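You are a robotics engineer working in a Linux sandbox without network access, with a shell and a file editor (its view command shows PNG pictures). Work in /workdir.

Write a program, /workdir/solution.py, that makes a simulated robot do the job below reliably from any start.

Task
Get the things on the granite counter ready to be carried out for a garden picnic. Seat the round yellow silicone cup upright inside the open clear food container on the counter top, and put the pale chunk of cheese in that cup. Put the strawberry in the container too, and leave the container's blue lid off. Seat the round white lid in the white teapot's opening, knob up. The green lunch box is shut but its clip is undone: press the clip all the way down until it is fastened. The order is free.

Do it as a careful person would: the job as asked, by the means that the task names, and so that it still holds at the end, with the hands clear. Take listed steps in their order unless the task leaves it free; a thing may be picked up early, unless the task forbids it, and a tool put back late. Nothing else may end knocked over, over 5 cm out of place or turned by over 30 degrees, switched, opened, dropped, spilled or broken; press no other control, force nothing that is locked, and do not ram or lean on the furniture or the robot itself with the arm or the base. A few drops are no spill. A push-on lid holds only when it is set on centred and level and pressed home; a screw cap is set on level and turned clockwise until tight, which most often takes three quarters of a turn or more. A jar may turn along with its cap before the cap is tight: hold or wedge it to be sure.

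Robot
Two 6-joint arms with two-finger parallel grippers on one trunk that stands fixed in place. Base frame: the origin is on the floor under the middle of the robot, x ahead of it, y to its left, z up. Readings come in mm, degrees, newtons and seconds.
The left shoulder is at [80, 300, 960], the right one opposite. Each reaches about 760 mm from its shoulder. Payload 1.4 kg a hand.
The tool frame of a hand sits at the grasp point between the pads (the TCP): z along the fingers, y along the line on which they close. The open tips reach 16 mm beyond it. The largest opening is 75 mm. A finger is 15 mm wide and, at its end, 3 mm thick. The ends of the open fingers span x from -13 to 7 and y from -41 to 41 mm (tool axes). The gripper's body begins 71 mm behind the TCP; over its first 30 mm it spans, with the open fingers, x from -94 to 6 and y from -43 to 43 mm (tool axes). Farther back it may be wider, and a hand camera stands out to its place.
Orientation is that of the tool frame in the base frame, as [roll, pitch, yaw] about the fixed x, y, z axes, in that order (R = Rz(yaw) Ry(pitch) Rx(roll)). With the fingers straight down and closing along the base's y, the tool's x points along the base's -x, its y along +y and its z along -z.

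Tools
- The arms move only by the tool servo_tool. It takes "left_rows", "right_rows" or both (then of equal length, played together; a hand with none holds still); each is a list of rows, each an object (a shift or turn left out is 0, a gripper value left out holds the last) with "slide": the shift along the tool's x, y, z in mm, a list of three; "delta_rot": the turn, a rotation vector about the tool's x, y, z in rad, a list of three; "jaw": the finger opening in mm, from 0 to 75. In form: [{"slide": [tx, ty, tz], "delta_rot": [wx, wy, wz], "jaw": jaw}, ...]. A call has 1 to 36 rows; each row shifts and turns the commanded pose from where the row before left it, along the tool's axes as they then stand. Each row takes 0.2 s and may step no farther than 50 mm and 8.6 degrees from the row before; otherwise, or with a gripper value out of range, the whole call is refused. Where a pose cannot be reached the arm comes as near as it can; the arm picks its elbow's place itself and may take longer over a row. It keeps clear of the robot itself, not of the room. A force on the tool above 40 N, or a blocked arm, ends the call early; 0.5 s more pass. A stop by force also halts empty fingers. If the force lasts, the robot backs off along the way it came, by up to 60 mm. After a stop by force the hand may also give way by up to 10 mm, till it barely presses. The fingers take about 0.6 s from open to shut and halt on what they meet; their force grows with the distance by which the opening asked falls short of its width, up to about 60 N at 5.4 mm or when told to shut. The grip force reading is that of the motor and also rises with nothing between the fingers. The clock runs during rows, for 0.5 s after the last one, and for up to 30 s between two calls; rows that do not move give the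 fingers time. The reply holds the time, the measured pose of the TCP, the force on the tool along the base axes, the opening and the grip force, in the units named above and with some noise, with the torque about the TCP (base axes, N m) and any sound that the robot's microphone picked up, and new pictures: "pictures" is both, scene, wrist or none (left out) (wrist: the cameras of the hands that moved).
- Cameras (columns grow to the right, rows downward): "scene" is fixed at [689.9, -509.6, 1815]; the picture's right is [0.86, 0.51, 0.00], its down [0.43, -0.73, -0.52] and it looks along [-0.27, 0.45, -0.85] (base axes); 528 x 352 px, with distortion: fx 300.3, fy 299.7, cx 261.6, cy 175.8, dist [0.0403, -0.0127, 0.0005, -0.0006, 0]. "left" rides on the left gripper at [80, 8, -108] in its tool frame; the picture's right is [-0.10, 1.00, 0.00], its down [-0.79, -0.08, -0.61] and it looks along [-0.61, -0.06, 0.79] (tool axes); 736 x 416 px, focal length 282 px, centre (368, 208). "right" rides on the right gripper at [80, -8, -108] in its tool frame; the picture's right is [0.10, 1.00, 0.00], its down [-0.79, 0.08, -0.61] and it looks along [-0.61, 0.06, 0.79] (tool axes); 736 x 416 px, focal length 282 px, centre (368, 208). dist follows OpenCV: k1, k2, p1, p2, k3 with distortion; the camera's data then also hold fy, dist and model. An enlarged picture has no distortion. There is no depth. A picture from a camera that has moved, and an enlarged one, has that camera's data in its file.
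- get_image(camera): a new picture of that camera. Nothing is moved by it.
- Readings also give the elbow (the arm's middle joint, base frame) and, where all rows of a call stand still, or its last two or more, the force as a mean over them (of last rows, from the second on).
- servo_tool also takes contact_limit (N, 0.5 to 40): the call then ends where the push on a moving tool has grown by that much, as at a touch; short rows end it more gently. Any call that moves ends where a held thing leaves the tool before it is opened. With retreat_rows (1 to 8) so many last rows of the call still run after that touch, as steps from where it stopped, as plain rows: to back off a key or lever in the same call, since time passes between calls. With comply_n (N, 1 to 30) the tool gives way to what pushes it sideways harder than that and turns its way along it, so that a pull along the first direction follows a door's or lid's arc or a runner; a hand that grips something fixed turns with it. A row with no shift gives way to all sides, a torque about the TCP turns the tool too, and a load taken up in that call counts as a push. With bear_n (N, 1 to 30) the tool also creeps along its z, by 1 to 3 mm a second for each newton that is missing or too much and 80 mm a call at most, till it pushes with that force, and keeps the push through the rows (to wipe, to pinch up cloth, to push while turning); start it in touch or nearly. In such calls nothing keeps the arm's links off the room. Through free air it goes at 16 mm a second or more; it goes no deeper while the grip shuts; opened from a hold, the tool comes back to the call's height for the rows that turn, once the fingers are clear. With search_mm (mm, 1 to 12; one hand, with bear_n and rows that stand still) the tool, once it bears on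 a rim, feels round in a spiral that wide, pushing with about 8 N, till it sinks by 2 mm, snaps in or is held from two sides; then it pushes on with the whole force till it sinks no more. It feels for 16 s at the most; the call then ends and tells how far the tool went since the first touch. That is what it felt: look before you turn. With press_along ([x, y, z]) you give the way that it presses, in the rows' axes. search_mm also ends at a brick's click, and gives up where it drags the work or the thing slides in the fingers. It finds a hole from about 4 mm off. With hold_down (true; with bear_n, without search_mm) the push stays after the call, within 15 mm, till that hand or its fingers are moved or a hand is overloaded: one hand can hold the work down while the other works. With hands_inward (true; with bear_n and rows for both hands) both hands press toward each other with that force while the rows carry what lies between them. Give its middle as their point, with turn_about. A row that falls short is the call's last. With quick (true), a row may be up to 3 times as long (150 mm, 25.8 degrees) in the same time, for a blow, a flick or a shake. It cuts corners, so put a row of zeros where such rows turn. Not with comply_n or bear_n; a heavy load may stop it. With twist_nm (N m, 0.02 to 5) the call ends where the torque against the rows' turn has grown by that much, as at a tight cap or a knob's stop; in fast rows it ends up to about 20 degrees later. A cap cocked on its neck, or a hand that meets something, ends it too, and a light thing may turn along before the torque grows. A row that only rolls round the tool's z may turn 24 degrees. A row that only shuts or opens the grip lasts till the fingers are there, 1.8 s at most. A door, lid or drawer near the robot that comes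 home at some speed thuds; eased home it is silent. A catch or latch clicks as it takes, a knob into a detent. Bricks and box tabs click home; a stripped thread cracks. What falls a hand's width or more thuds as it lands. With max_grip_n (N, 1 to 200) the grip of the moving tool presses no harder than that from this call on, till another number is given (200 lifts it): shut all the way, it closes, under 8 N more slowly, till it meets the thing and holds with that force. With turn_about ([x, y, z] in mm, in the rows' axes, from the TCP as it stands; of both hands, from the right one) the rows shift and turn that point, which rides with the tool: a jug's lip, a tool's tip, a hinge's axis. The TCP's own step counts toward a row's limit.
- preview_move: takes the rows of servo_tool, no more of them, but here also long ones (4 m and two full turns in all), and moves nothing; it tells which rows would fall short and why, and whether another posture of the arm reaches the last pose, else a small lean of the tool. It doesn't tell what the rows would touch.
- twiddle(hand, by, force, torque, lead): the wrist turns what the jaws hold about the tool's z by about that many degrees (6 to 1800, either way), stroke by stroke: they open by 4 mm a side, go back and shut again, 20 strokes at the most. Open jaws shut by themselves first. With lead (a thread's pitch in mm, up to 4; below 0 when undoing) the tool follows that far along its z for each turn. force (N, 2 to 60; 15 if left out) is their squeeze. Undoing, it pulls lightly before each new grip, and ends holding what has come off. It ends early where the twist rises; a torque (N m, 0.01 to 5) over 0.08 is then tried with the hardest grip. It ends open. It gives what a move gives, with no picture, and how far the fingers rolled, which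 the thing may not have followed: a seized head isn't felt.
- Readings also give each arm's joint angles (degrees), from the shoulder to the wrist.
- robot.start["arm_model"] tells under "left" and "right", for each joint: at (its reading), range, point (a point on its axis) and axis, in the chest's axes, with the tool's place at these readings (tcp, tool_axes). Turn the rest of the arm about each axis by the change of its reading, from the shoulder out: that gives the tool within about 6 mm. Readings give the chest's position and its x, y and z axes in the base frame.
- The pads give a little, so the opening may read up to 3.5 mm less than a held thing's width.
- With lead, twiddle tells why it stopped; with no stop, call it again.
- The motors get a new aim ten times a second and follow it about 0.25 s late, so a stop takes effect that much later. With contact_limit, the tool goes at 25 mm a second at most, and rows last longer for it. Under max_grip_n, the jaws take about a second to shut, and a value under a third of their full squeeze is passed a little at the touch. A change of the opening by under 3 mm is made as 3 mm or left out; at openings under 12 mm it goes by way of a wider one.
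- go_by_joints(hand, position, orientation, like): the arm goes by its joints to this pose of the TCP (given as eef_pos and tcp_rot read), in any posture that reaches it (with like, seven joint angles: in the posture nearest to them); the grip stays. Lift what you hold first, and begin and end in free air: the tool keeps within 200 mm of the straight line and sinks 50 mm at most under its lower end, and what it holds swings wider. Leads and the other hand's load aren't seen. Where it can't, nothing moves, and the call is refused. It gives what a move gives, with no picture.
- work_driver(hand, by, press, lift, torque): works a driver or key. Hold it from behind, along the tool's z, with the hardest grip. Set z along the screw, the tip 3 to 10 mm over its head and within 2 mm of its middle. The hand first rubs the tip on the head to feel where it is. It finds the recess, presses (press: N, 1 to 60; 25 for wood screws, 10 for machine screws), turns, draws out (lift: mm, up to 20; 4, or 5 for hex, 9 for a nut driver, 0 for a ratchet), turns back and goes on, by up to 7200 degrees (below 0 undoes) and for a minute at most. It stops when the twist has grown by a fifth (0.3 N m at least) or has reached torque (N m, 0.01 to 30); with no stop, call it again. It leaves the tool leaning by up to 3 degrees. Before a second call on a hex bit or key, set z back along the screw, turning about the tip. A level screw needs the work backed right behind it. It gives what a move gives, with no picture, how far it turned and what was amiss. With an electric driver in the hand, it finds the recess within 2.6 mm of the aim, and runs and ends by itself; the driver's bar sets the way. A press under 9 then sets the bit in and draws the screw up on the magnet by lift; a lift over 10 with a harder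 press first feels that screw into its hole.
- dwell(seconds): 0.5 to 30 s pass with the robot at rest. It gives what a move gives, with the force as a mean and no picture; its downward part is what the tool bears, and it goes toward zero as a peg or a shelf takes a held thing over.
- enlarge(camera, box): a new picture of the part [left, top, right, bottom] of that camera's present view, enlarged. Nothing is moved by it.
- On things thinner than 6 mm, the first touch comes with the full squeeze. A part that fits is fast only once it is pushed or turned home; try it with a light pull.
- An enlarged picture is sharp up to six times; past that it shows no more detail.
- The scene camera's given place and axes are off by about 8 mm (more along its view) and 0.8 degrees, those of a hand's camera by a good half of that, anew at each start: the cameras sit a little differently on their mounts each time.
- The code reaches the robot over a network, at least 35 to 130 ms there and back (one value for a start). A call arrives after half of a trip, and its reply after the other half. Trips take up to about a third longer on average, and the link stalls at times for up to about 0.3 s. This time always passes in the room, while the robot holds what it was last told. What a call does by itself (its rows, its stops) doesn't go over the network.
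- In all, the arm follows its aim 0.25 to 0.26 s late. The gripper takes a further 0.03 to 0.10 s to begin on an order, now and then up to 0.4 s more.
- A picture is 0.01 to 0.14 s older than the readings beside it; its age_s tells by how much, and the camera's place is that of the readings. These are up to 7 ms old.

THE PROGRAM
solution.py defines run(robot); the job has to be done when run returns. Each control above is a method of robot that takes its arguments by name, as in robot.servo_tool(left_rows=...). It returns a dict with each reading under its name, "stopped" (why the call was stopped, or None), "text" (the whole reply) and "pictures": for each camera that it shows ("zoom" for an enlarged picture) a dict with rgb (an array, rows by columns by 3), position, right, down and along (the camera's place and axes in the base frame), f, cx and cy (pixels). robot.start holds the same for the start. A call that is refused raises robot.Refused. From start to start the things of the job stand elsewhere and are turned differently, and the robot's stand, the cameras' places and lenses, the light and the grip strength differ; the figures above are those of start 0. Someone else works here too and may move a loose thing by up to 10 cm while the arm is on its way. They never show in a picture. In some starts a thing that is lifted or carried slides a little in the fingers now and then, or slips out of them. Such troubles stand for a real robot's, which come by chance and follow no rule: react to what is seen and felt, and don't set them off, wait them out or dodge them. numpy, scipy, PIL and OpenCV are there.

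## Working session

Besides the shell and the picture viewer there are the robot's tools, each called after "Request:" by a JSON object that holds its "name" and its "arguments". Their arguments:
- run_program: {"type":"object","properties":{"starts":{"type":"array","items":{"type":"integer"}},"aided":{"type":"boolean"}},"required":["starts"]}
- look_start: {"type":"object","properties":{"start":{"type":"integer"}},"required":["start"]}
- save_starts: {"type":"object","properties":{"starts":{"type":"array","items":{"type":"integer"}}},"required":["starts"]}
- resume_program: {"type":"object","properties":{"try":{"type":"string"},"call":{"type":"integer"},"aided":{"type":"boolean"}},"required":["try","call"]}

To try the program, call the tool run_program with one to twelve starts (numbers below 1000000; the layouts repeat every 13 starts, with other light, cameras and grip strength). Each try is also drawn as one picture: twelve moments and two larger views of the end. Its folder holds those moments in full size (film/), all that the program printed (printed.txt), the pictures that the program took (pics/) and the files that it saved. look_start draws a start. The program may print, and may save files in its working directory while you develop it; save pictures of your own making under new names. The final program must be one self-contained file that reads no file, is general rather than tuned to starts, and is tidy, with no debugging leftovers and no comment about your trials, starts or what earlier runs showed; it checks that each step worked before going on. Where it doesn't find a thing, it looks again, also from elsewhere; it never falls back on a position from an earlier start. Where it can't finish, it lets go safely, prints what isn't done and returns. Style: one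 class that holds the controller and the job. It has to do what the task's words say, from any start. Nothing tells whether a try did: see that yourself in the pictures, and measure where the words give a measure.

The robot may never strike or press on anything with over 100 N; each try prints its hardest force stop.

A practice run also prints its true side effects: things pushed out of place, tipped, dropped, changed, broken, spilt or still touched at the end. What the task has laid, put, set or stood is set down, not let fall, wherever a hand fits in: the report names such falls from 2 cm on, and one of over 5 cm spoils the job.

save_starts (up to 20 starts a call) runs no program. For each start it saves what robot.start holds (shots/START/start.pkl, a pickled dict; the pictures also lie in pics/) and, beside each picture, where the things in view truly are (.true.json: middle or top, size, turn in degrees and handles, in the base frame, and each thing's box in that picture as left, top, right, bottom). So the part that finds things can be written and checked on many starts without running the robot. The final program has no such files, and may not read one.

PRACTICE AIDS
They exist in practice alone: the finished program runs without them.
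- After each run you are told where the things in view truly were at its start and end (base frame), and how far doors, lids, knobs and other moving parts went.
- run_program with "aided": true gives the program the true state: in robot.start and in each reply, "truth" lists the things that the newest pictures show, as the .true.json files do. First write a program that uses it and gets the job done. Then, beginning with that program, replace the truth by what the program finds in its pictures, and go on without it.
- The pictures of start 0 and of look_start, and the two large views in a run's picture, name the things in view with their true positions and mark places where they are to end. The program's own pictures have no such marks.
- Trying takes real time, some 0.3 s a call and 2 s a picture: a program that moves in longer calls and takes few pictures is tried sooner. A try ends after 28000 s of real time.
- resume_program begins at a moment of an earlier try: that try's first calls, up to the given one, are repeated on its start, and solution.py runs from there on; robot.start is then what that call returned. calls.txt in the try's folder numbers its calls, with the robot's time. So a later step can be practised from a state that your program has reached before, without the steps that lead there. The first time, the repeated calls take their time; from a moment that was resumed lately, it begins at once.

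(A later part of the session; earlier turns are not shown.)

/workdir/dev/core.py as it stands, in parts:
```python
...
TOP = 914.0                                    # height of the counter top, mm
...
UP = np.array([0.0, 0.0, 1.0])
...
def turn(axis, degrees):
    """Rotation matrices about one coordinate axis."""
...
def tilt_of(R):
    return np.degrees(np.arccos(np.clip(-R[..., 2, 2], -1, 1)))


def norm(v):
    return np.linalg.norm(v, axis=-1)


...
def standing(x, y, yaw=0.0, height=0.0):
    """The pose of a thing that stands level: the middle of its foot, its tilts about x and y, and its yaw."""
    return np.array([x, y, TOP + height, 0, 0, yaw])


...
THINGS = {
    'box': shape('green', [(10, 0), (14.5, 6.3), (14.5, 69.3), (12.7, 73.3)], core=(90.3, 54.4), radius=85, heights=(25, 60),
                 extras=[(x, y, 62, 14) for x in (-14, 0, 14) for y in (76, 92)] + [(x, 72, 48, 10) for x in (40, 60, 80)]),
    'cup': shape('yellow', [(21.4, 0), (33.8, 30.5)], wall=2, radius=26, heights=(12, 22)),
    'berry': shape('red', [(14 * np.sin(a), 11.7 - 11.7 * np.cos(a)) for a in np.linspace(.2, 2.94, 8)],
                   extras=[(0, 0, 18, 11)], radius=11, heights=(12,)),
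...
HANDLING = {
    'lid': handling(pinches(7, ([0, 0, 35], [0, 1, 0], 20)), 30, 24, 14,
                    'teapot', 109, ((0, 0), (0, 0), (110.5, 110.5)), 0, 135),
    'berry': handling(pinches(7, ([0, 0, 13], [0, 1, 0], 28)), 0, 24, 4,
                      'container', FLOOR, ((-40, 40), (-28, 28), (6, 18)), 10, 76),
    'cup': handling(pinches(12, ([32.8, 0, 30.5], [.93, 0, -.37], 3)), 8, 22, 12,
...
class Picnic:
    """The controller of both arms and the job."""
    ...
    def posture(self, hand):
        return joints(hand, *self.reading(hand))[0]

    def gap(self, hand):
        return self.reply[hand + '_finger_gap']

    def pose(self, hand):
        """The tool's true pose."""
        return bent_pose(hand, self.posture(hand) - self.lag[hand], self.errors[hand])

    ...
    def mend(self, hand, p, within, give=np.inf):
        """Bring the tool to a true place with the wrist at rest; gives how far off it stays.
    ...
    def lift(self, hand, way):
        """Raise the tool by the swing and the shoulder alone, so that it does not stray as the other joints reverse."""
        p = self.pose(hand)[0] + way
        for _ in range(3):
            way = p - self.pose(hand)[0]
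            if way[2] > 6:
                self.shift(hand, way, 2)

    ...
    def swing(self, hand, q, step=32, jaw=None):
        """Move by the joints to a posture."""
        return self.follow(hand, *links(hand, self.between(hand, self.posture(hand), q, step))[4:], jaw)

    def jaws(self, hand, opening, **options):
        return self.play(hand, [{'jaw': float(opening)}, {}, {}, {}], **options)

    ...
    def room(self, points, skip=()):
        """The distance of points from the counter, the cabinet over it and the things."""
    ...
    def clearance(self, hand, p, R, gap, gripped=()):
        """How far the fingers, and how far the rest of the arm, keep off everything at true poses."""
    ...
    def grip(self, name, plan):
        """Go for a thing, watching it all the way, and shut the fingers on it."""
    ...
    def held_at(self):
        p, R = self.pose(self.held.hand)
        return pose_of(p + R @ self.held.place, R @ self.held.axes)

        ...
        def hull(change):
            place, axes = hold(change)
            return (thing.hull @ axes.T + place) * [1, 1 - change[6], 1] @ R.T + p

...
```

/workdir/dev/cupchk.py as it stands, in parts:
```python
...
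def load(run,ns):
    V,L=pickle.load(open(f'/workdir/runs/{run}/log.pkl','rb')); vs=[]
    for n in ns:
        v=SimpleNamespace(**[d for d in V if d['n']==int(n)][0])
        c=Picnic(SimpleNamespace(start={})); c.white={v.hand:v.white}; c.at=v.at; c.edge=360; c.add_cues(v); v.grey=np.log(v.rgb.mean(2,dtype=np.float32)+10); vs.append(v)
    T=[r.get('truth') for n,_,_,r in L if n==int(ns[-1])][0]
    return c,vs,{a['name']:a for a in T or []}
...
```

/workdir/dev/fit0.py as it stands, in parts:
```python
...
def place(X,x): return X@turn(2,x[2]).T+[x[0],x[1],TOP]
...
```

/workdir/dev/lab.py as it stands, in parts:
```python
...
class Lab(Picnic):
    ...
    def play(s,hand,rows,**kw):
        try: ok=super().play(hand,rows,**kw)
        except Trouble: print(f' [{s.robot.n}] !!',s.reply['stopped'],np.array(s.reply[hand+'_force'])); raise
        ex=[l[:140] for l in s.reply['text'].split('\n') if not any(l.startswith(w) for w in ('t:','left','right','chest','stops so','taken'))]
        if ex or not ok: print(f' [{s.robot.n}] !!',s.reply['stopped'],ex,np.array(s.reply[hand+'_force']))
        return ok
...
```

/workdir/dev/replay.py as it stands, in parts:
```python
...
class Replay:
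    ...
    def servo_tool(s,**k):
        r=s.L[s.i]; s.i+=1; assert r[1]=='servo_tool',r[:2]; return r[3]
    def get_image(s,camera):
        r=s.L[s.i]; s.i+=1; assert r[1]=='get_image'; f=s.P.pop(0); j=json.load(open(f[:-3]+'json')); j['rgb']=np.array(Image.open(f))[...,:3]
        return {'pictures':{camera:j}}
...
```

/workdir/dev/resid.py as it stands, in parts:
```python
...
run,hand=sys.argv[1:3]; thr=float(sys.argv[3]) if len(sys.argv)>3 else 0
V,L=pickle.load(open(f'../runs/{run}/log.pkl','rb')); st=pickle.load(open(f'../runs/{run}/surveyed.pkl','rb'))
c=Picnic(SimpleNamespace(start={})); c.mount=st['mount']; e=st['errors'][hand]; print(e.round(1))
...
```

View /workdir/dev/t.png

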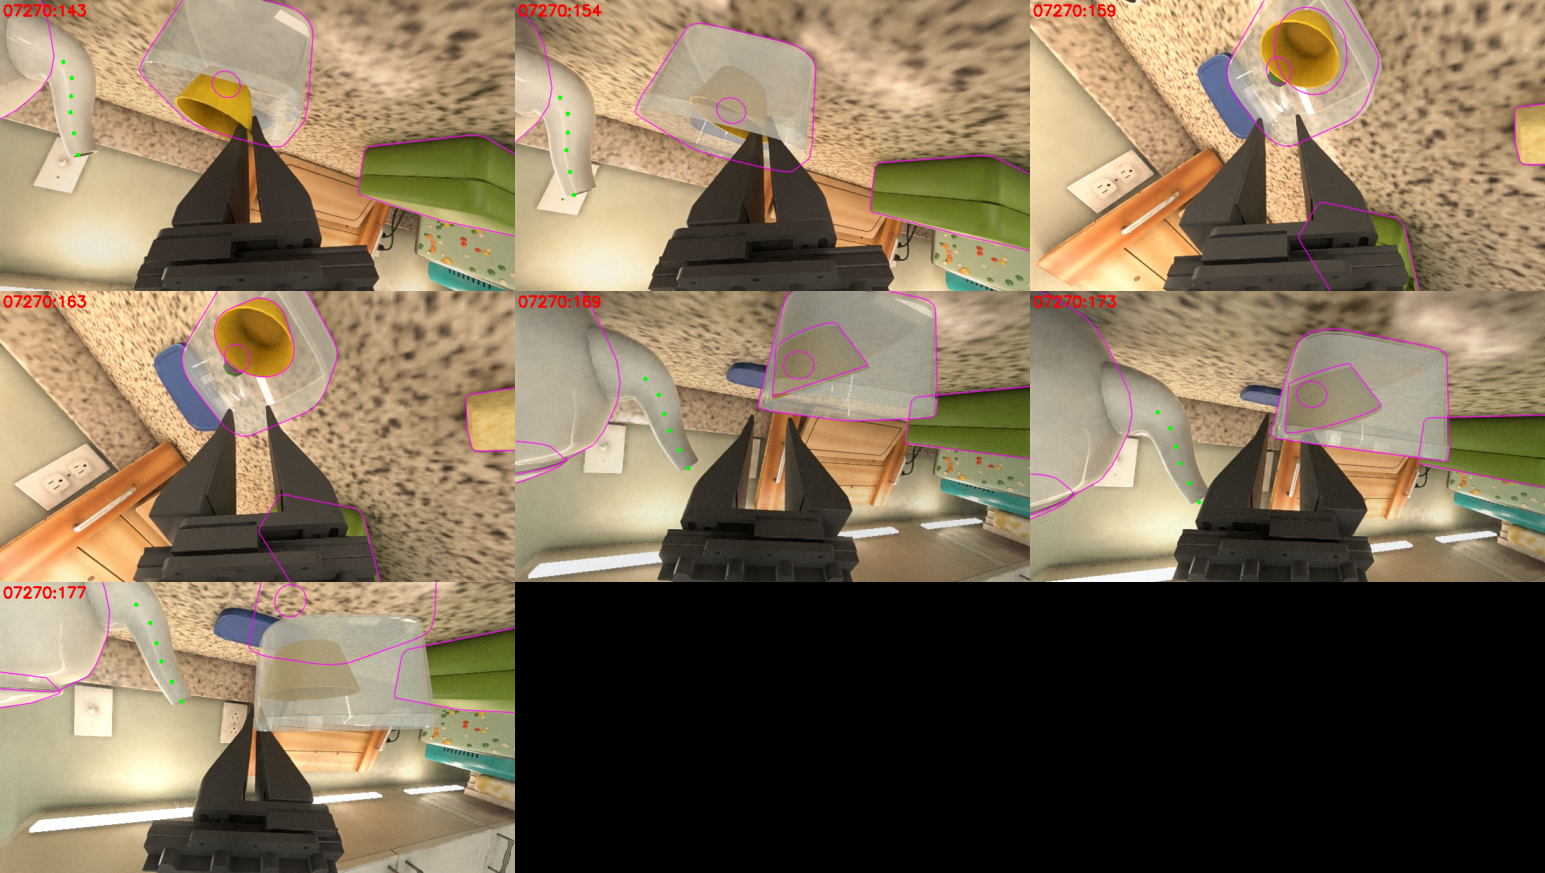

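```bash
cd /workdir
cat > solution.py <<'E'
def run(robot):
    def T(tag):
        r=robot.get_image(camera='left')
        print(tag,[(t['name'][:6],t['centre'],t.get('yaw'),t.get('tilt')) for t in r['truth'] if t['name'] in('muffin cup','food container')])
    T('before')
    for j in (32,):
        r=robot.servo_tool(left_rows=[{'jaw':float(j)},{},{},{}]); T(f"jaw {r['left_finger_gap']}")
E
```

```text
(no output)
```

Request:
{"name": "resume_program", "arguments": {"try": "072_start70", "call": 153, "aided": true}}

```text
start 70: the program ran to its end; ended at 261 s after 3 calls; force stops 0; side effects: none; picture: runs/073_start70/film.png
truly, at the start (base frame, mm): muffin cup middle [650.0, 190.0, 930.0], turned 46.0 degrees; food container middle [616.0, 47.0, 943.0], turned -161.0 degrees; parmesan chunk middle [454.0, 131.0, 927.0], turned -176.0 degrees; strawberry middle [453.0, 232.0, 928.0], turned -64.0 degrees; teapot lid middle [507.0, -127.0, 934.0], turned -154.0 degrees; teapot middle [650.0, -166.0, 973.0], turned -90.0 degrees; lunch box clip middle [539.0, 370.0, 976.0], turned to 90.0 degrees (shut 0.0, open 90.0); dishwasher start button middle [426.0, -325.0, 835.0], slid to -0.0 (shut 0.0, open 3.0); lunch box middle [626.0, 370.0, 936.0], turned -90.0 degrees; lunch box lid middle [627.0, 372.0, 982.0], turned to -0.0 degrees (shut 0.0, open 105.0); narrow cabinet drawer middle [631.0, 387.0, 775.0], slid to 0.0 (shut 0.0, open 400.0)
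truly, at the end (base frame, mm): muffin cup middle [594.0, 25.0, 939.0], turned 2.0 degrees; food container middle [608.0, 45.0, 943.0], turned -171.0 degrees; parmesan chunk middle [454.0, 131.0, 927.0], turned -176.0 degrees; strawberry middle [637.0, 31.0, 932.0], turned -110.0 degrees; teapot lid middle [653.0, -168.0, 1043.0], turned -162.0 degrees; teapot middle [650.0, -166.0, 973.0], turned -91.0 degrees; lid middle [770.0, 60.0, 919.0], turned -90.0 degrees; dishwasher start button middle [426.0, -325.0, 835.0], slid to -0.0 (shut 0.0, open 3.0); lunch box lid middle [627.0, 372.0, 982.0], turned to -0.0 degrees (shut 0.0, open 105.0); lunch box middle [626.0, 370.0, 936.0], turned -90.0 degrees
truly, parts that move: lunch box clip turns from 0 (shut) to 90 (open) degrees: 90 at the start, 90 to 90 on the way, 90 at the end; dishwasher start button slides from 0 (shut) to 3 (open) mm: -0 at the start, -0 to -0 on the way, -0 at the end; lunch box lid turns from 0 (shut) to 105 (open) degrees: -0 at the start, -0 to -0 on the way, -0 at the end; narrow cabinet drawer slides from 0 (shut) to 400 (open) mm: 0 at the start, 0 to 0 on the way, 0 at the end
before [('muffin', [599.0, 34.0, 944.0], 21.0, 4), ('food c', [616.0, 47.0, 943.0], -161.0, 0)]
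jaw 32.0 [('muffin', [594.0, 25.0, 939.0], 2.0, 15), ('food c', [608.0, 45.0, 943.0], -171.0, 0)]
```

```bash
cd /workdir; for s in 66 67 68 69 70 71 72 73 74 75 76 78; do echo "== $s"; awk '/shut cup/{f=1} f&&/hold \[/{h=$0} /in hand cup/{print h, $0} /down cup/{f=0}' runs/072_start$s/log.txt | sed 's/in hand cup.*sup/sup/; s/TRUE.*\]//' | cut -c1-110; done
```

```text
== 66
   hold [-2.1  0.  -1.8  0.   2.8  0.   0.2]    sup 0.97 fill 0.76 gap 4.5 6.9  -7.0 6
   hold [0.3 0.  0.2 0.  1.3 0.  0.2]    sup 0.93 fill 0.75 gap 4.5 5.8  -37.0 7
   hold [0.2 0.  0.2 0.  0.7 0.  0.2]    sup 0.93 fill 0.72 gap 4.5 6.4  -38.0 8
== 67
   hold [-2.5  0.  -3.5  0.   2.8  0.   0.3]    sup 0.68 fill 0.71 gap 5.1 7.1  -87.0 4
   hold [-0.5  0.  -0.7  0.  -0.8  0.   0.3]    sup 0.79 fill 0.66 gap 5.1 7.8  -99.0 1
   hold [0.2 0.  0.2 0.  0.  0.  0.3]    sup 0.84 fill 0.67 gap 5.1 7.1  -98.0 3
   hold [0.1 0.  0.1 0.  1.7 0.  0.3]    sup 0.75 fill 0.67 gap 5.1 7.8  -98.0 1
== 68
   hold [-2.8  0.  -3.3  0.   4.   0.   0.3]    sup 0.79 fill 0.62 gap 3.7 11.4  -18.0 3
   hold [-0.1  0.  -0.1  0.   0.5  0.   0.3]    sup 0.82 fill 0.61 gap 3.7 11.3  -12.0 7
   hold [ 0.1  0.   0.2  0.  -0.1  0.   0.3]    sup 0.73 fill 0.61 gap 3.6 11.0  -12.0 6
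   hold [-0.3  0.  -0.3  0.   0.6  0.   0.3]    sup 0.81 fill 0.60 gap 3.6 10.2  -12.0 4
== 69
   hold [-1.1  0.  -1.3  0.   3.   0.   0.2]    sup 0.68 fill 0.77 gap 2.3 7.9  90.0 5
   hold [0.  0.  0.  0.  0.2 0.  0.2]    sup 0.88 fill 0.74 gap 2.3 7.9  83.0 7
   hold [-0.1  0.  -0.1  0.   0.8  0.   0.2]    sup 0.79 fill 0.74 gap 2.3 7.7  83.0 14
   hold [ 1.5  0.   1.7  0.  -3.6  0.   0.2]    sup 0.94 fill 0.60 gap 2.3 7.9  83.0 11
== 70
   hold [-2.8  0.  -4.   0.   1.8  0.   0.3]    sup 0.89 fill 0.67 gap 5.0 8.1  46.0 5
   hold [ 0.   0.   0.1  0.  -0.   0.   0.2]    sup 0.92 fill 0.68 gap 5.0 7.6  22.0 2
   hold [ 0.1  0.   0.1  0.  -0.7  0.   0.3]    sup 0.85 fill 0.67 gap 5.0 7.9  22.0 5
   hold [-0.1  0.  -0.1  0.   1.3  0.   0.3]    sup 0.93 fill 0.62 gap 5.0 7.1  21.0 3
   hold [ 0.4  0.   0.3  0.  -0.5  0.   0. ]    sup 0.00 fill 0.00 gap 2.9 8.1  5.0 9
   hold [ 0.8  0.   0.6  0.  -0.8  0.   0.1]    sup 0.00 fill 0.00 gap 2.9 7.9  3.0 16
== 71
   hold [-0.7  0.  -1.4  0.   2.1  0.   0.2]    sup 0.66 fill 0.70 gap 2.3 6.4  20.0 4
   hold [ 0.2  0.   0.4  0.  -0.1  0.   0.2]    sup 0.90 fill 0.71 gap 2.3 6.1  -1.0 6
   hold [-0.1  0.  -0.3  0.   0.1  0.   0.2]    sup 0.77 fill 0.69 gap 2.3 6.3  -1.0 6
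   hold [ 0.   0.   0.   0.  -0.4  0.   0.2]    sup 0.82 fill 0.69 gap 2.3 5.8  -1.0 3
== 72
   hold [-1.8  0.  -3.1  0.   2.4  0.   0.3]    sup 0.81 fill 0.68 gap 2.0 7.8  -98.0 5
   hold [ 0.2  0.   0.3  0.  -0.2  0.   0.3]    sup 0.86 fill 0.67 gap 2.0 7.6  -156.0 5
   hold [-0.   0.  -0.1  0.  -0.4  0.   0.3]    sup 0.88 fill 0.67 gap 2.0 7.9  -157.0 5
   hold [-0.1  0.  -0.2  0.   0.8  0.   0.3]    sup 0.94 fill 0.67 gap 2.0 8.1  -157.0 3
== 73
   hold [0.  0.  0.  0.  4.1 0.  0.2]    sup 0.79 fill 0.76 gap 4.7 6.6  -157.0 4
   hold [0.  0.  0.  0.  0.5 0.  0.2]    sup 0.94 fill 0.74 gap 4.7 6.9  -161.0 2
   hold [-0.1  0.  -0.1  0.   0.   0.   0.2]    sup 0.91 fill 0.74 gap 4.7 6.7  -161.0 7
   hold [0.  0.  0.1 0.  0.1 0.  0.2]    sup 0.92 fill 0.74 gap 4.7 7.2  -161.0 4
== 74
   hold [-2.5  0.  -2.9  0.   8.2  0.   0.2]    sup 0.94 fill 0.72 gap 2.3 7.8  66.0 3
   hold [0.2 0.  0.2 0.  0.5 0.  0.2]    sup 0.87 fill 0.74 gap 2.3 7.8  19.0 8
   hold [-0.1  0.  -0.2  0.  -0.3  0.   0.2]    sup 0.86 fill 0.73 gap 2.3 7.9  19.0 9
   hold [-0.   0.  -0.   0.   0.4  0.   0.2]    sup 0.90 fill 0.73 gap 2.3 7.7  19.0 6
== 75
   hold [-1.4  0.  -5.2  0.   3.7  0.   0.2]    sup 0.89 fill 0.67 gap 3.8 9.7  -14.0 5
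   hold [0.  0.  0.  0.  0.3 0.  0.2]    sup 0.91 fill 0.68 gap 3.8 10.3  -35.0 11
   hold [ 0.   0.   0.1  0.  -0.   0.   0.2]    sup 0.91 fill 0.68 gap 3.8 10.1  -36.0 12
   hold [-0.   0.  -0.1  0.   0.2  0.   0.2]    sup 0.89 fill 0.67 gap 3.8 9.9  -36.0 8
== 76
   hold [-1.6  0.  -2.2  0.   4.3  0.   0.2]    sup 0.98 fill 0.76 gap 3.4 7.9  -91.0 8
   hold [-0.1  0.  -0.1  0.   0.3  0.   0.2]    sup 0.95 fill 0.74 gap 3.4 7.9  -104.0 4
   hold [ 0.2  0.   0.2  0.  -0.5  0.   0.2]    sup 0.96 fill 0.74 gap 3.4 8.0  -104.0 6
   hold [0.1 0.  0.1 0.  0.4 0.  0.2]    sup 0.95 fill 0.75 gap 3.4 7.8  -104.0 3
== 78
   hold [1.3 0.  0.9 0.  0.4 0.  0.2]    sup 0.88 fill 0.68 gap 2.1 9.5  -70.0 5
   hold [-0.1  0.  -0.   0.   0.4  0.   0.2]    sup 0.89 fill 0.68 gap 2.1 9.0  -71.0 11
   hold [-0.1  0.  -0.1  0.   0.3  0.   0.2]    sup 0.84 fill 0.68 gap 2.1 8.3  -70.0 10
   hold [-0.1  0.  -0.1  0.   0.4  0.   0.2]    sup 0.89 fill 0.68 gap 2.1 8.3  -71.0 6
```

```bash
cd /workdir/dev; cat > rel3.py <<'E'
from lab import *
import sys,glob
for f in sorted(sum([glob.glob(f'/workdir/runs/{r}/log.pkl') for r in sys.argv[1:]],[])):
    V,L=pickle.load(open(f,'rb'))
    for a,b in zip(V,V[1:]):
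        if a['held'] and a['held']['name']=='cup' and not b['held']:
            n=a['n']; h=a['hand']; T={}
            for m,nm,kw,r in L[:n]: T.update({t['name']:t for t in r.get('truth',[])})
            if 'muffin cup' not in T: continue
            c=T['muffin cup']; k=T['food container']; be=T['strawberry']
            off=np.array(c['centre'])-k['centre']
            if norm(off[:2])>50: continue
            for m,nm,kw,r in L[n:n+4]: T.update({t['name']:t for t in r.get('truth',[])})
            c2,k2=T['muffin cup'],T['food container']; off2=np.array(c2['centre'])-k2['centre']
            p,R=a['poses'][h]; y=R[:,1]*np.sign(a['held']['place'][1]); y=y*[1,1,0]; y/=norm(y); x=np.cross(y,UP)
            mid=p+R@(a['held']['place']+a['held']['axes']@[0,0,15]); nom=mid-a['at']['container'][:3]
            loc=nom@turn(2,a['at']['container'][5]); yl=y@turn(2,a['at']['container'][5])
            print(f.split('/')[3][:3]+f.split('/')[3][9:],n,'nom',loc[:2],'y',yl[:2],'z',int(mid[2]),c['centre'][2],'tilt',int(tilt_of(R)),'held-nom(y,x)',np.array([(off-nom)@y,(off-nom)@x]),'end-nom',np.array([(off2-nom)@y,(off2-nom)@x]),c2['tilt'],'cont moved',(np.array(k2['centre'])-k['centre'])[:2],k2['yaw']-k['yaw'])
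E
python3 rel3.py '072_*' '061_*' '057_*'
```

```text
05740 130 nom [-20.1   9.8] y [-0.6  0.8] z 939 939.0 tilt 45 held-nom(y,x) [-3.6 -2.1] end-nom [-1.4  0.2] 0 cont moved [0. 0.] 0.0
05741 130 nom [0.8 8.2] y [0.6 0.8] z 937 937.0 tilt 37 held-nom(y,x) [-1.9  1.3] end-nom [ 6.5 -2.1] 7 cont moved [1. 2.] 0.0
05742 184 nom [-18.3   7.5] y [-1.   0.2] z 942 942.0 tilt 43 held-nom(y,x) [-2.1 -3.4] end-nom [-0.9 -4.2] 0 cont moved [0. 0.] 0.0
05743 253 nom [16.6 -2.3] y [1.  0.1] z 940 941.0 tilt 45 held-nom(y,x) [-0.1  2.1] end-nom [-1.3  2.9] 0 cont moved [0. 0.] 0.0
05744 122 nom [19.7 -7.1] y [1.  0.2] z 937 938.0 tilt 49 held-nom(y,x) [-2.5  3.9] end-nom [1.1 3.9] 0 cont moved [0. 0.] 0.0
05745 115 nom [-17.1  -2.2] y [-1. -0.] z 938 937.0 tilt 33 held-nom(y,x) [-1.9  4.2] end-nom [-1.8  5.2] 0 cont moved [0. 0.] 0.0
05747 132 nom [-20.7   7.6] y [-1.  -0.1] z 938 937.0 tilt 44 held-nom(y,x) [-23.2   1.9] end-nom [-20.3   3. ] 0 cont moved [-3.  2.] 1.0
05750 136 nom [16.5  3.1] y [1.  0.1] z 946 946.0 tilt 49 held-nom(y,x) [-0.8  5. ] end-nom [-1.6  3.8] 0 cont moved [0. 0.] 0.0
05751 219 nom [-18.4   8.1] y [-0.5  0.9] z 941 941.0 tilt 49 held-nom(y,x) [-1.  -4.5] end-nom [ 0.6 -6.1] 0 cont moved [0. 0.] 0.0
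05764 192 nom [-16.7   7.4] y [-0.8  0.7] z 943 946.0 tilt 60 held-nom(y,x) [ -3.2 -10.5] end-nom [ -2.2 -12.2] 0 cont moved [0. 1.] -1.0
06153 160 nom [-7.1  5.3] y [-1.  0.] z 946 945.0 tilt 42 held-nom(y,x) [-1.9 -2.7] end-nom [19.1  9.3] 69 cont moved [1. 0.] 1.0
06154 164 nom [ 18.2 -11.1] y [ 1. -0.] z 940 940.0 tilt 46 held-nom(y,x) [-2.5  2.8] end-nom [6.7 0.4] 3 cont moved [1. 0.] 0.0
06155 121 nom [-21.8  10.1] y [-1.   0.3] z 942 943.0 tilt 46 held-nom(y,x) [-3.5 -3.3] end-nom [  2.  -22.6] 40 cont moved [ 0. -1.] 0.0
06155 189 nom [-21.4   7.3] y [-1.   0.2] z 943 942.0 tilt 43 held-nom(y,x) [-4.6 -3.9] end-nom [ 1.8 -8.4] 2 cont moved [ 0. -1.] 0.0
06156 123 nom [18.2  8.9] y [1.  0.1] z 940 941.0 tilt 39 held-nom(y,x) [-1.7  1. ] end-nom [11.8  5. ] 69 cont moved [0. 0.] 0.0
06157 128 nom [0.9 7.6] y [1.  0.2] z 948 949.0 tilt 40 held-nom(y,x) [-2.   0.6] end-nom [-2.   0.6] 2 cont moved [0. 0.] 0.0
06158 128 nom [-18.7  -2.4] y [-0.9 -0.4] z 941 938.0 tilt 30 held-nom(y,x) [-1.1  3.7] end-nom [-0.8  2.8] 0 cont moved [0. 0.] 0.0
06159 138 nom [-18.2   6.8] y [-0.9 -0.3] z 945 945.0 tilt 26 held-nom(y,x) [-1.5 -1.8] end-nom [-1.2 -2.8] 0 cont moved [0. 0.] 0.0
06160 148 nom [23.5 -9.6] y [ 0.8 -0.6] z 944 942.0 tilt 45 held-nom(y,x) [-1.9 -3.8] end-nom [-3.1 -6.7] 69 cont moved [0. 0.] 0.0
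06160 234 nom [ 23.8 -11.1] y [ 0.4 -0.9] z 942 959.0 tilt 49 held-nom(y,x) [ -7.8 -13.6] end-nom [-15.4 -14.1] 13 cont moved [ 2. -1.] -1.0
06160 270 nom [-112.5   50.7] y [-0.2 -1. ] z 934 946.0 tilt 37 held-nom(y,x) [  13.4 -137.6] end-nom [  11.9 -140.4] 0 cont moved [ 4. -3.] 4.0
06161 317 nom [17.4 -2.2] y [0.9 0.5] z 940 940.0 tilt 46 held-nom(y,x) [-3.8  7.4] end-nom [-4.3  8.3] 0 cont moved [0. 0.] 0.0
06162 135 nom [-14.   -8.8] y [ 0.3 -0.9] z 946 946.0 tilt 29 held-nom(y,x) [-1.1 -1.9] end-nom [ 4.2 -1.7] 0 cont moved [0. 0.] 0.0
06165 120 nom [20.9  9.6] y [ 1.  -0.1] z 941 944.0 tilt 25 held-nom(y,x) [-2.5 -1.8] end-nom [-2.   1.3] 0 cont moved [0. 0.] 0.0
06177 209 nom [-21.9  10.6] y [-0.6  0.8] z 944 942.0 tilt 53 held-nom(y,x) [-1.2 -4.8] end-nom [-1.8 -6.1] 0 cont moved [0. 0.] 0.0
07266 127 nom [-23.9   4.9] y [-0.9 -0.5] z 943 945.0 tilt 57 held-nom(y,x) [-0.7  1.8] end-nom [-1.4  3.7] 0 cont moved [-1.  0.] 0.0
07267 146 nom [-3.6 10.5] y [0.3 0.9] z 943 941.0 tilt 40 held-nom(y,x) [-1.4  3.2] end-nom [-2.6  2.4] 0 cont moved [-1. -2.] 1.0
07268 168 nom [13.8 -0.5] y [ 0.7 -0.8] z 950 946.0 tilt 45 held-nom(y,x) [-1.   4.3] end-nom [7.6 3.8] 0 cont moved [-6. -2.] 3.0
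07269 141 nom [16.9  1.1] y [1.  0.2] z 944 946.0 tilt 46 held-nom(y,x) [-2.3  1.9] end-nom [5.7 3. ] 0 cont moved [0. 0.] 0.0
07270 154 nom [-22.4  -8.9] y [ 0.1 -1. ] z 945 944.0 tilt 39 held-nom(y,x) [-1.7 -2.4] end-nom [ 9.  -3.9] 27 cont moved [-3.  1.] -3.0
07270 191 nom [-117.7    1.1] y [-0.1  1. ] z 946 943.0 tilt 67 held-nom(y,x) [-21.5 104.8] end-nom [-26.4 106.2] 0 cont moved [ -5. -12.] 8.0
07271 134 nom [-23.2  11.3] y [-0.4  0.9] z 944 941.0 tilt 32 held-nom(y,x) [-2.1 -1.3] end-nom [-3.1 -1.6] 0 cont moved [0. 0.] 0.0
07272 140 nom [-22.4   9.6] y [-1. -0.] z 945 944.0 tilt 35 held-nom(y,x) [-1.4 -1.5] end-nom [-1.4 -0.5] 0 cont moved [0. 0.] 0.0
07273 162 nom [-19.4  -0.9] y [-0.9  0.5] z 940 938.0 tilt 43 held-nom(y,x) [-0.8 -5.7] end-nom [-2.2 -6. ] 0 cont moved [0. 0.] 1.0
07274 144 nom [ 21.6 -10.2] y [ 1.  -0.1] z 940 937.0 tilt 48 held-nom(y,x) [-4.2  7.8] end-nom [-6.5  3.9] 0 cont moved [-1.  0.] 1.0
07275 139 nom [20.   8.1] y [ 1.  -0.1] z 940 938.0 tilt 29 held-nom(y,x) [-0.2  2.8] end-nom [0.8 2.7] 0 cont moved [0. 0.] 0.0
07276 130 nom [0.2 7. ] y [-1.  -0.1] z 946 947.0 tilt 39 held-nom(y,x) [-0.3 -3.1] end-nom [-1.3 -3.4] 0 cont moved [0. 0.] 0.0
07278 130 nom [20.4  9.3] y [ 1.  -0.3] z 939 941.0 tilt 23 held-nom(y,x) [-2.5 -1.9] end-nom [-2.5 -1.9] 0 cont moved [0. 0.] 0.0
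```

```bash
cd /workdir; grep mark runs/072_start70/log.txt; cat > solution.py <<'E'
import sys
sys.path.insert(0,'/workdir/dev')
from lab import *
def run(robot):
    out=sys.stdout; sys.stdout=open('log.txt','w',buffering=1)
    c=Lab(robot,'/workdir/runs/072_start70/berry.pkl'); h='left'; res=[]
    def T():
        r=c.robot.get_image(camera=h); t=[t for t in r['truth'] if t['name']=='muffin cup'][0]; return np.array(t['centre']),t['tilt']
    try:
        home=c.at['cup'].copy()
        for i,(sq,hh,mode) in enumerate([(sq,hh,mode) for rep in range(2) for mode in ('23','34','away','relax') for sq,hh in((8,12),(8,4),(3,12))]):
            HANDLING['cup'].squeeze=sq
            plan=SimpleNamespace(hand=h,pinch=14,yaw=140.)
            c.grip('cup',plan); c.at.pop('cup'); c.lift(h,25*UP)
            R=c.pose(h)[1]; goal=standing(*home[:2],0,hh); p=goal[:3]-R@c.held.place
            c.mend(h,p+15*UP,2); c.mend(h,p,2,5)
            a,ta=T(); sg=np.sign(c.held.place[1]); y=R[:,1]*sg*[1,1,0]; y/=norm(y); g=c.gap(h); f=c.reply[h+'_gripper_force']
            at=c.held_at(); held=c.held; c.held=None
            if mode=='away': c.play(h,[{'jaw':23.,'slide':[0,-4.*sg,0]},{'slide':[0,-4.*sg,0]},{},{}])
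            elif mode=='relax': c.jaws(h,0,max_grip_n=1); f=c.reply[h+'_gripper_force']; c.jaws(h,23)
            else: c.jaws(h,float(mode))
            b,tb=T()
            res.append(f'{mode} sq{sq} z{a[2]-930:.0f} t{ta} g{g} f{f} -> y {(b-a)@y:.0f} x {(b-a)@np.cross(y,UP):.0f} t{tb}')
            c.lift(h,22*R@held.out); c.lift(h,40*UP)
            c.at['cup']=standing(*(at[:2]+(b-a)[:2]))
            if tb>30: break
    except BaseException:
        import traceback; traceback.print_exc(file=out)
    finally:
        sys.stdout=out; print('\n'.join(res))
E
```

```text
mark surveyed call 32
mark lid call 65
mark berry call 121
mark cup call 202
mark cheese call 231
```

Request:
{"name": "resume_program", "arguments": {"try": "072_start70", "call": 121, "aided": true}}

```text
start 70: the program ran to its end; ended at 780 s after 541 calls; force stops 0; side effects: none; picture: runs/074_start70/film.png
truly, at the start (base frame, mm): muffin cup middle [650.0, 190.0, 930.0], turned 46.0 degrees; food container middle [616.0, 47.0, 943.0], turned -161.0 degrees; parmesan chunk middle [454.0, 131.0, 927.0], turned -176.0 degrees; strawberry middle [453.0, 232.0, 928.0], turned -64.0 degrees; teapot lid middle [507.0, -127.0, 934.0], turned -154.0 degrees; teapot middle [650.0, -166.0, 973.0], turned -90.0 degrees; lunch box clip middle [539.0, 370.0, 976.0], turned to 90.0 degrees (shut 0.0, open 90.0); dishwasher start button middle [426.0, -325.0, 835.0], slid to -0.0 (shut 0.0, open 3.0); lunch box middle [626.0, 370.0, 936.0], turned -90.0 degrees; lunch box lid middle [627.0, 372.0, 982.0], turned to -0.0 degrees (shut 0.0, open 105.0); narrow cabinet drawer middle [631.0, 387.0, 775.0], slid to 0.0 (shut 0.0, open 400.0)
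truly, at the end (base frame, mm): muffin cup middle [645.0, 191.0, 930.0], turned -49.0 degrees; food container middle [616.0, 47.0, 943.0], turned -161.0 degrees; parmesan chunk middle [454.0, 131.0, 927.0], turned -176.0 degrees; strawberry middle [647.0, 39.0, 932.0], turned -100.0 degrees; teapot lid middle [653.0, -168.0, 1043.0], turned -162.0 degrees; teapot middle [650.0, -166.0, 973.0], turned -91.0 degrees; lunch box clip middle [539.0, 371.0, 976.0], turned to 90.0 degrees (shut 0.0, open 90.0); lunch box lid middle [628.0, 373.0, 982.0], turned to -0.0 degrees (shut 0.0, open 105.0); lunch box middle [627.0, 371.0, 936.0], turned -90.0 degrees; lid middle [770.0, 60.0, 919.0], turned -90.0 degrees; dishwasher start button middle [426.0, -325.0, 835.0], slid to -0.0 (shut 0.0, open 3.0); cutting board middle [948.0, 410.0, 986.0], turned -90.0 degrees; wooden stove cover middle [982.0, 420.0, 1082.0], turned -90.0 degrees
truly, parts that move: lunch box clip turns from 0 (shut) to 90 (open) degrees: 90 at the start, 90 to 90 on the way, 90 at the end; dishwasher start button slides from 0 (shut) to 3 (open) mm: -0 at the start, -0 to -0 on the way, -0 at the end; lunch box lid turns from 0 (shut) to 105 (open) degrees: -0 at the start, -0 to -0 on the way, -0 at the end; narrow cabinet drawer slides from 0 (shut) to 400 (open) mm: 0 at the start, 0 to 0 on the way, 0 at the end
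23 sq8 z18 t7 g5.6 f5.7 -> y 1 x 1 t0
23 sq8 z3 t1 g4.5 f11.2 -> y -1 x -1 t0
23 sq3 z11 t6 g5.2 f5.6 -> y 1 x 0 t0
34 sq8 z12 t5 g5.8 f6.3 -> y 2 x -1 t0
34 sq8 z5 t5 g5.8 f4.6 -> y 1 x 0 t0
34 sq3 z11 t2 g5.2 f6.7 -> y 2 x -1 t0
away sq8 z9 t2 g2.3 f8.0 -> y -3 x 3 t3
away sq8 z2 t1 g2.3 f7.7 -> y -2 x 1 t4
away sq3 z7 t3 g1.4 f23.1 -> y 1 x 1 t0
relax sq8 z13 t2 g1.6 f19.9 -> y 2 x -1 t0
relax sq8 z1 t2 g2.2 f5.5 -> y 1 x 0 t0
relax sq3 z10 t2 g1.6 f23.0 -> y -0 x 1 t0
23 sq8 z11 t3 g2.0 f8.1 -> y 1 x 4 t0
23 sq8 z3 t3 g1.6 f30.8 -> y 1 x 1 t0
23 sq3 z14 t4 g2.2 f6.4 -> y 1 x 1 t0
34 sq8 z11 t3 g2.0 f8.1 -> y 2 x 1 t0
34 sq8 z3 t2 g2.2 f5.3 -> y 1 x 1 t0
34 sq3 z8 t2 g2.2 f6.4 -> y 1 x -1 t0
away sq8 z15 t3 g2.0 f8.8 -> y 2 x -1 t4
away sq8 z4 t2 g1.6 f30.5 -> y -1 x -1 t2
away sq3 z11 t3 g2.0 f6.5 -> y 25 x 26 t0
relax sq8 z8 t2 g3.8 f6.3 -> y 1 x 1 t0
relax sq8 z4 t3 g4.0 f5.8 -> y 1 x 2 t0
relax sq3 z11 t3 g4.7 f5.8 -> y -1 x 2 t0
```

```bash
cd /workdir
cat > solution.py <<'E'
import sys
sys.path.insert(0,'/workdir/dev')
from lab import *
def run(robot):
    c=Lab(robot,'/workdir/runs/072_start70/berry.pkl'); h='left'
    def T(tag):
        r=robot.get_image(camera='left')
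        print(tag,[(t['name'][:6],t['centre'],t.get('yaw'),t.get('tilt')) for t in r['truth'] if t['name'] in('muffin cup','food container')],c.gap(h),c.reply['left_gripper_force'])
    T('before'); p,R=c.pose(h)
    c.lift(h,60*UP); q=c.posture(h); q[0]+=14; c.swing(h,q,15)
    p2=c.pose(h)[0]; p2[2]=p[2]-4; c.mend(h,p2+20*UP,2); c.mend(h,p2,2); T('moved')
    c.jaws(h,23); T('opened')
E
```

```text
(no output)
```

Request:
{"name": "resume_program", "arguments": {"try": "072_start70", "call": 153, "aided": true}}

```text
start 70: the program ran to its end; ended at 272 s after 9 calls; force stops 0; side effects: none; picture: runs/075_start70/film.png
truly, at the start (base frame, mm): muffin cup middle [650.0, 190.0, 930.0], turned 46.0 degrees; food container middle [616.0, 47.0, 943.0], turned -161.0 degrees; parmesan chunk middle [454.0, 131.0, 927.0], turned -176.0 degrees; strawberry middle [453.0, 232.0, 928.0], turned -64.0 degrees; teapot lid middle [507.0, -127.0, 934.0], turned -154.0 degrees; teapot middle [650.0, -166.0, 973.0], turned -90.0 degrees; lunch box clip middle [539.0, 370.0, 976.0], turned to 90.0 degrees (shut 0.0, open 90.0); dishwasher start button middle [426.0, -325.0, 835.0], slid to -0.0 (shut 0.0, open 3.0); lunch box middle [626.0, 370.0, 936.0], turned -90.0 degrees; lunch box lid middle [627.0, 372.0, 982.0], turned to -0.0 degrees (shut 0.0, open 105.0); narrow cabinet drawer middle [631.0, 387.0, 775.0], slid to 0.0 (shut 0.0, open 400.0)
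truly, at the end (base frame, mm): muffin cup middle [641.0, 174.0, 930.0], turned 33.0 degrees; food container middle [616.0, 47.0, 943.0], turned -161.0 degrees; parmesan chunk middle [454.0, 131.0, 927.0], turned -176.0 degrees; strawberry middle [647.0, 39.0, 932.0], turned -100.0 degrees; teapot lid middle [653.0, -168.0, 1043.0], turned -162.0 degrees; teapot middle [650.0, -166.0, 973.0], turned -91.0 degrees; lunch box clip middle [539.0, 370.0, 976.0], turned to 90.0 degrees (shut 0.0, open 90.0); lunch box middle [626.0, 370.0, 936.0], turned -90.0 degrees; lunch box lid middle [627.0, 372.0, 982.0], turned to -0.0 degrees (shut 0.0, open 105.0); lid middle [770.0, 60.0, 919.0], turned -90.0 degrees; dishwasher start button middle [426.0, -325.0, 835.0], slid to -0.0 (shut 0.0, open 3.0); cutting board middle [948.0, 410.0, 986.0], turned -90.0 degrees
truly, parts that move: lunch box clip turns from 0 (shut) to 90 (open) degrees: 90 at the start, 90 to 90 on the way, 90 at the end; dishwasher start button slides from 0 (shut) to 3 (open) mm: -0 at the start, -0 to -0 on the way, -0 at the end; lunch box lid turns from 0 (shut) to 105 (open) degrees: -0 at the start, -0 to -0 on the way, -0 at the end; narrow cabinet drawer slides from 0 (shut) to 400 (open) mm: 0 at the start, 0 to 0 on the way, 0 at the end
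before [('muffin', [599.0, 34.0, 944.0], 21.0, 4), ('food c', [616.0, 47.0, 943.0], -161.0, 0)] 4.9 7.6
moved [('muffin', [643.0, 172.0, 937.0], 35.0, 5), ('food c', [616.0, 47.0, 943.0], -161.0, 0)] 4.9 8.2
opened [('muffin', [641.0, 174.0, 930.0], 33.0, 0), ('food c', [616.0, 47.0, 943.0], -161.0, 0)] 22.9 0.0
```

```bash
cd /workdir/dev; cat > rel4.py <<'E'
from lab import *
import sys,glob
for f in sorted(sum([glob.glob(f'/workdir/runs/{r}/log.pkl') for r in sys.argv[1:]],[])):
    V,L=pickle.load(open(f,'rb'))
    c=Picnic.__new__(Picnic); c.__dict__.update(pickle.load(open(f.replace('log.pkl','surveyed.pkl'),'rb')))
    for a,b in zip(V,V[1:]):
        if a['held'] and a['held']['name']=='cup' and not b['held']:
            n=a['n']; h=a['hand']; T={}
            for m,nm,kw,r in L[:n]: T.update({t['name']:t for t in r.get('truth',[])})
            if 'muffin cup' not in T: continue
            cu=T['muffin cup']; k=T['food container']; be=T['strawberry']
            off=np.array(cu['centre'])-k['centre']
            if norm(off[:2])>50: continue
            for m,nm,kw,r in L[n:n+4]: T.update({t['name']:t for t in r.get('truth',[])})
            c2,k2=T['muffin cup'],T['food container']; off2=np.array(c2['centre'])-k2['centre']
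            p,R=a['poses'][h]; y=R[:,1]*np.sign(a['held']['place'][1]); y=y*[1,1,0]; y/=norm(y); x=np.cross(y,UP)
            A=R@a['held']['axes']; foot=p+R@a['held']['place']; mid=foot+A@[0,0,15]
            sh=(mid-2*y-cu['centre'])*[1,1,0]
            c.at={'container':standing(*(np.array(k['centre'])+sh)[:2],k['yaw'])}
            fc=[c.clearance(h,p[None],R[None],g,('counter',))[0][0] for g in (a['gaps'][h],14,23)]
            pts=THINGS['cup'].hull@A.T+foot; pts=pts[pts[:,2]>foot[2]+15]; ro=c.room(pts,('counter',)); far=(pts-mid)@y>20
            c.at={'berry':standing(*(np.array(be['centre'])+sh)[:2],0,be['centre'][2]-TOP-13)}
            fb=c.clearance(h,p[None],R[None],23,('counter',))[0][0]
            bl=np.array(be['centre'])-cu['centre']
            print(f.split('/')[3][:3]+f.split('/')[3][9:],'z',cu['centre'][2],'finger-wall',np.array(fc),'cup-wall %.1f far %.1f'%(ro.min(),ro[far].min()),'berry',np.array([bl@y,bl@x]).round(),'f-berry %.0f'%fb,'->',np.array([(off2-off)@y,(off2-off)@x]).round(),c2['tilt'],'cont',(np.array(k2['centre'])-k['centre'])[:2],k2['yaw']-k['yaw'])
E
python3 rel4.py '072_*' '061_*' '057_*'
```

```text
05740 z 939.0 finger-wall [11.3  7.6  3.5] cup-wall 2.5 far 3.0 berry [-42.  23.] f-berry 9 -> [2. 2.] 0 cont [0. 0.] 0.0
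05741 z 937.0 finger-wall [7.8 5.1 2.5] cup-wall 3.8 far 3.8 berry [ 0. 45.] f-berry 30 -> [ 8. -3.] 7 cont [1. 2.] 0.0
05742 z 942.0 finger-wall [12.   8.1  4.6] cup-wall 6.2 far 6.2 berry [-38. -11.] f-berry 2 -> [ 1. -1.] 0 cont [0. 0.] 0.0
05743 z 941.0 finger-wall [13.2  9.8  6.5] cup-wall 5.4 far 5.4 berry [-53.  19.] f-berry 8 -> [-1.  1.] 0 cont [0. 0.] 0.0
05744 z 938.0 finger-wall [11.8  6.8  4.5] cup-wall 1.8 far 2.5 berry [-54. -27.] f-berry 14 -> [ 4. -0.] 0 cont [0. 0.] 0.0
05745 z 937.0 finger-wall [15.  10.1  6. ] cup-wall 6.5 far 6.5 berry [-55.   9.] f-berry 6 -> [0. 1.] 0 cont [0. 0.] 0.0
05747 z 937.0 finger-wall [ 2.5 -1.5 -1.5] cup-wall 2.0 far 8.0 berry [-18. -41.] f-berry 23 -> [3. 1.] 0 cont [-3.  2.] 1.0
05750 z 946.0 finger-wall [15.7 12.7  8.9] cup-wall 7.1 far 7.1 berry [-36.  16.] f-berry 4 -> [-1. -1.] 0 cont [0. 0.] 0.0
05751 z 941.0 finger-wall [12.7  8.   4.5] cup-wall 1.0 far 1.5 berry [-38.  39.] f-berry 22 -> [ 2. -2.] 0 cont [0. 0.] 0.0
05764 z 946.0 finger-wall [ 3.6 -1.5  1. ] cup-wall 2.5 far 2.5 berry [-59.  27.] f-berry 14 -> [ 1. -2.] 0 cont [0. 1.] -1.0
06153 z 945.0 finger-wall [12.3  8.6  5.3] cup-wall 12.7 far 17.4 berry [ 33. -27.] f-berry 43 -> [21. 12.] 69 cont [1. 0.] 1.0
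06154 z 940.0 finger-wall [14.9 11.7  8.1] cup-wall -1.0 far 4.5 berry [-33. -32.] f-berry 16 -> [ 9. -2.] 3 cont [1. 0.] 0.0
06155 z 943.0 finger-wall [13.2  8.9  5. ] cup-wall 3.0 far 3.0 berry [-40. -13.] f-berry 1 -> [  6. -19.] 40 cont [ 0. -1.] 0.0
06155 z 942.0 finger-wall [14.1 10.1  6.4] cup-wall 5.7 far 5.7 berry [-39. -12.] f-berry 1 -> [ 6. -4.] 2 cont [ 0. -1.] 0.0
06156 z 941.0 finger-wall [14.2 10.5  7.1] cup-wall 5.7 far 5.7 berry [-49.  22.] f-berry 6 -> [13.  4.] 69 cont [0. 0.] 0.0
06157 z 949.0 finger-wall [9.6 6.1 2.2] cup-wall 6.6 far 10.5 berry [23. 32.] f-berry 40 -> [0. 0.] 2 cont [0. 0.] 0.0
06158 z 938.0 finger-wall [9.4 6.3 4.3] cup-wall 3.5 far 3.5 berry [-49. -26.] f-berry 14 -> [ 0. -1.] 0 cont [0. 0.] 0.0
06159 z 945.0 finger-wall [11.4  9.   6.9] cup-wall 7.0 far 7.0 berry [-36. -22.] f-berry 9 -> [ 0. -1.] 0 cont [0. 0.] 0.0
06160 z 942.0 finger-wall [16.3 13.3 10.3] cup-wall -2.0 far -2.0 berry [-39.  18.] f-berry 8 -> [-1. -3.] 69 cont [0. 0.] 0.0
06160 z 959.0 finger-wall [ 4.   0.5 -1.8] cup-wall -1.5 far -1.0 berry [-25.  43.] f-berry 31 -> [-8. -0.] 13 cont [ 2. -1.] -1.0
06160 z 946.0 finger-wall [-1.8 -1.6  1. ] cup-wall 4.0 far 15.6 berry [ 3. 37.] f-berry 20 -> [-2. -3.] 0 cont [ 4. -3.] 4.0
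06161 z 940.0 finger-wall [7.5 5.  2.7] cup-wall 4.0 far 4.0 berry [ -83. -104.] f-berry 55 -> [-1.  1.] 0 cont [0. 0.] 0.0
06162 z 946.0 finger-wall [11.   6.5  2.5] cup-wall 4.5 far 4.5 berry [ 17. -46.] f-berry 42 -> [5. 0.] 0 cont [0. 0.] 0.0
06165 z 944.0 finger-wall [15.2 11.3  7.5] cup-wall 2.0 far 6.0 berry [-35.  23.] f-berry 10 -> [1. 3.] 0 cont [0. 0.] 0.0
06177 z 942.0 finger-wall [12.4  9.3  6.7] cup-wall -1.8 far -1.8 berry [-42.  29.] f-berry 13 -> [-1. -1.] 0 cont [0. 0.] 0.0
07266 z 945.0 finger-wall [7.4 4.1 1.5] cup-wall -1.5 far -1.5 berry [-27. -33.] f-berry 18 -> [-1.  2.] 0 cont [-1.  0.] 0.0
07267 z 941.0 finger-wall [8.1 4.3 1.5] cup-wall 3.0 far 3.0 berry [-13.  36.] f-berry 20 -> [-1. -1.] 0 cont [-1. -2.] 1.0
07268 z 946.0 finger-wall [ 2.2  0.5 -1.5] cup-wall 9.1 far 9.1 berry [-14.  38.] f-berry 28 -> [ 9. -0.] 0 cont [-6. -2.] 3.0
07269 z 946.0 finger-wall [16.7 12.1  8.6] cup-wall 7.8 far 7.8 berry [-47.   7.] f-berry 4 -> [8. 1.] 0 cont [0. 0.] 0.0
07270 z 944.0 finger-wall [ 4.3  1.  -1. ] cup-wall 3.5 far 3.5 berry [ 16. -46.] f-berry 40 -> [11. -2.] 27 cont [-3.  1.] -3.0
07270 z 943.0 finger-wall [-2. -2. -2.] cup-wall 5.7 far 19.6 berry [-12.  48.] f-berry 31 -> [-5.  1.] 0 cont [ -5. -12.] 8.0
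07271 z 941.0 finger-wall [14.6  9.2  5.6] cup-wall 1.4 far 2.0 berry [-25.  34.] f-berry 23 -> [-1. -0.] 0 cont [0. 0.] 0.0
07272 z 944.0 finger-wall [16.7 12.5  9.6] cup-wall 3.5 far 3.5 berry [-42. -21.] f-berry 4 -> [-0.  1.] 0 cont [0. 0.] 0.0
07273 z 938.0 finger-wall [9.5 7.2 4.7] cup-wall 0.5 far 0.5 berry [-45.  28.] f-berry 13 -> [-1. -0.] 0 cont [0. 0.] 1.0
07274 z 937.0 finger-wall [13.5  8.8  4.9] cup-wall -2.0 far 1.5 berry [-34. -33.] f-berry 18 -> [-2. -4.] 0 cont [-1.  0.] 1.0
07275 z 938.0 finger-wall [13.6  9.4  5. ] cup-wall 4.7 far 4.7 berry [-36.  28.] f-berry 7 -> [ 1. -0.] 0 cont [0. 0.] 0.0
07276 z 947.0 finger-wall [11.4  7.5  4. ] cup-wall 11.8 far 19.4 berry [ 36. -26.] f-berry 46 -> [-1. -0.] 0 cont [0. 0.] 0.0
07278 z 941.0 finger-wall [11.   8.1  5.1] cup-wall 2.5 far 5.7 berry [-33.  27.] f-berry 12 -> [0. 0.] 0 cont [0. 0.] 0.0
```

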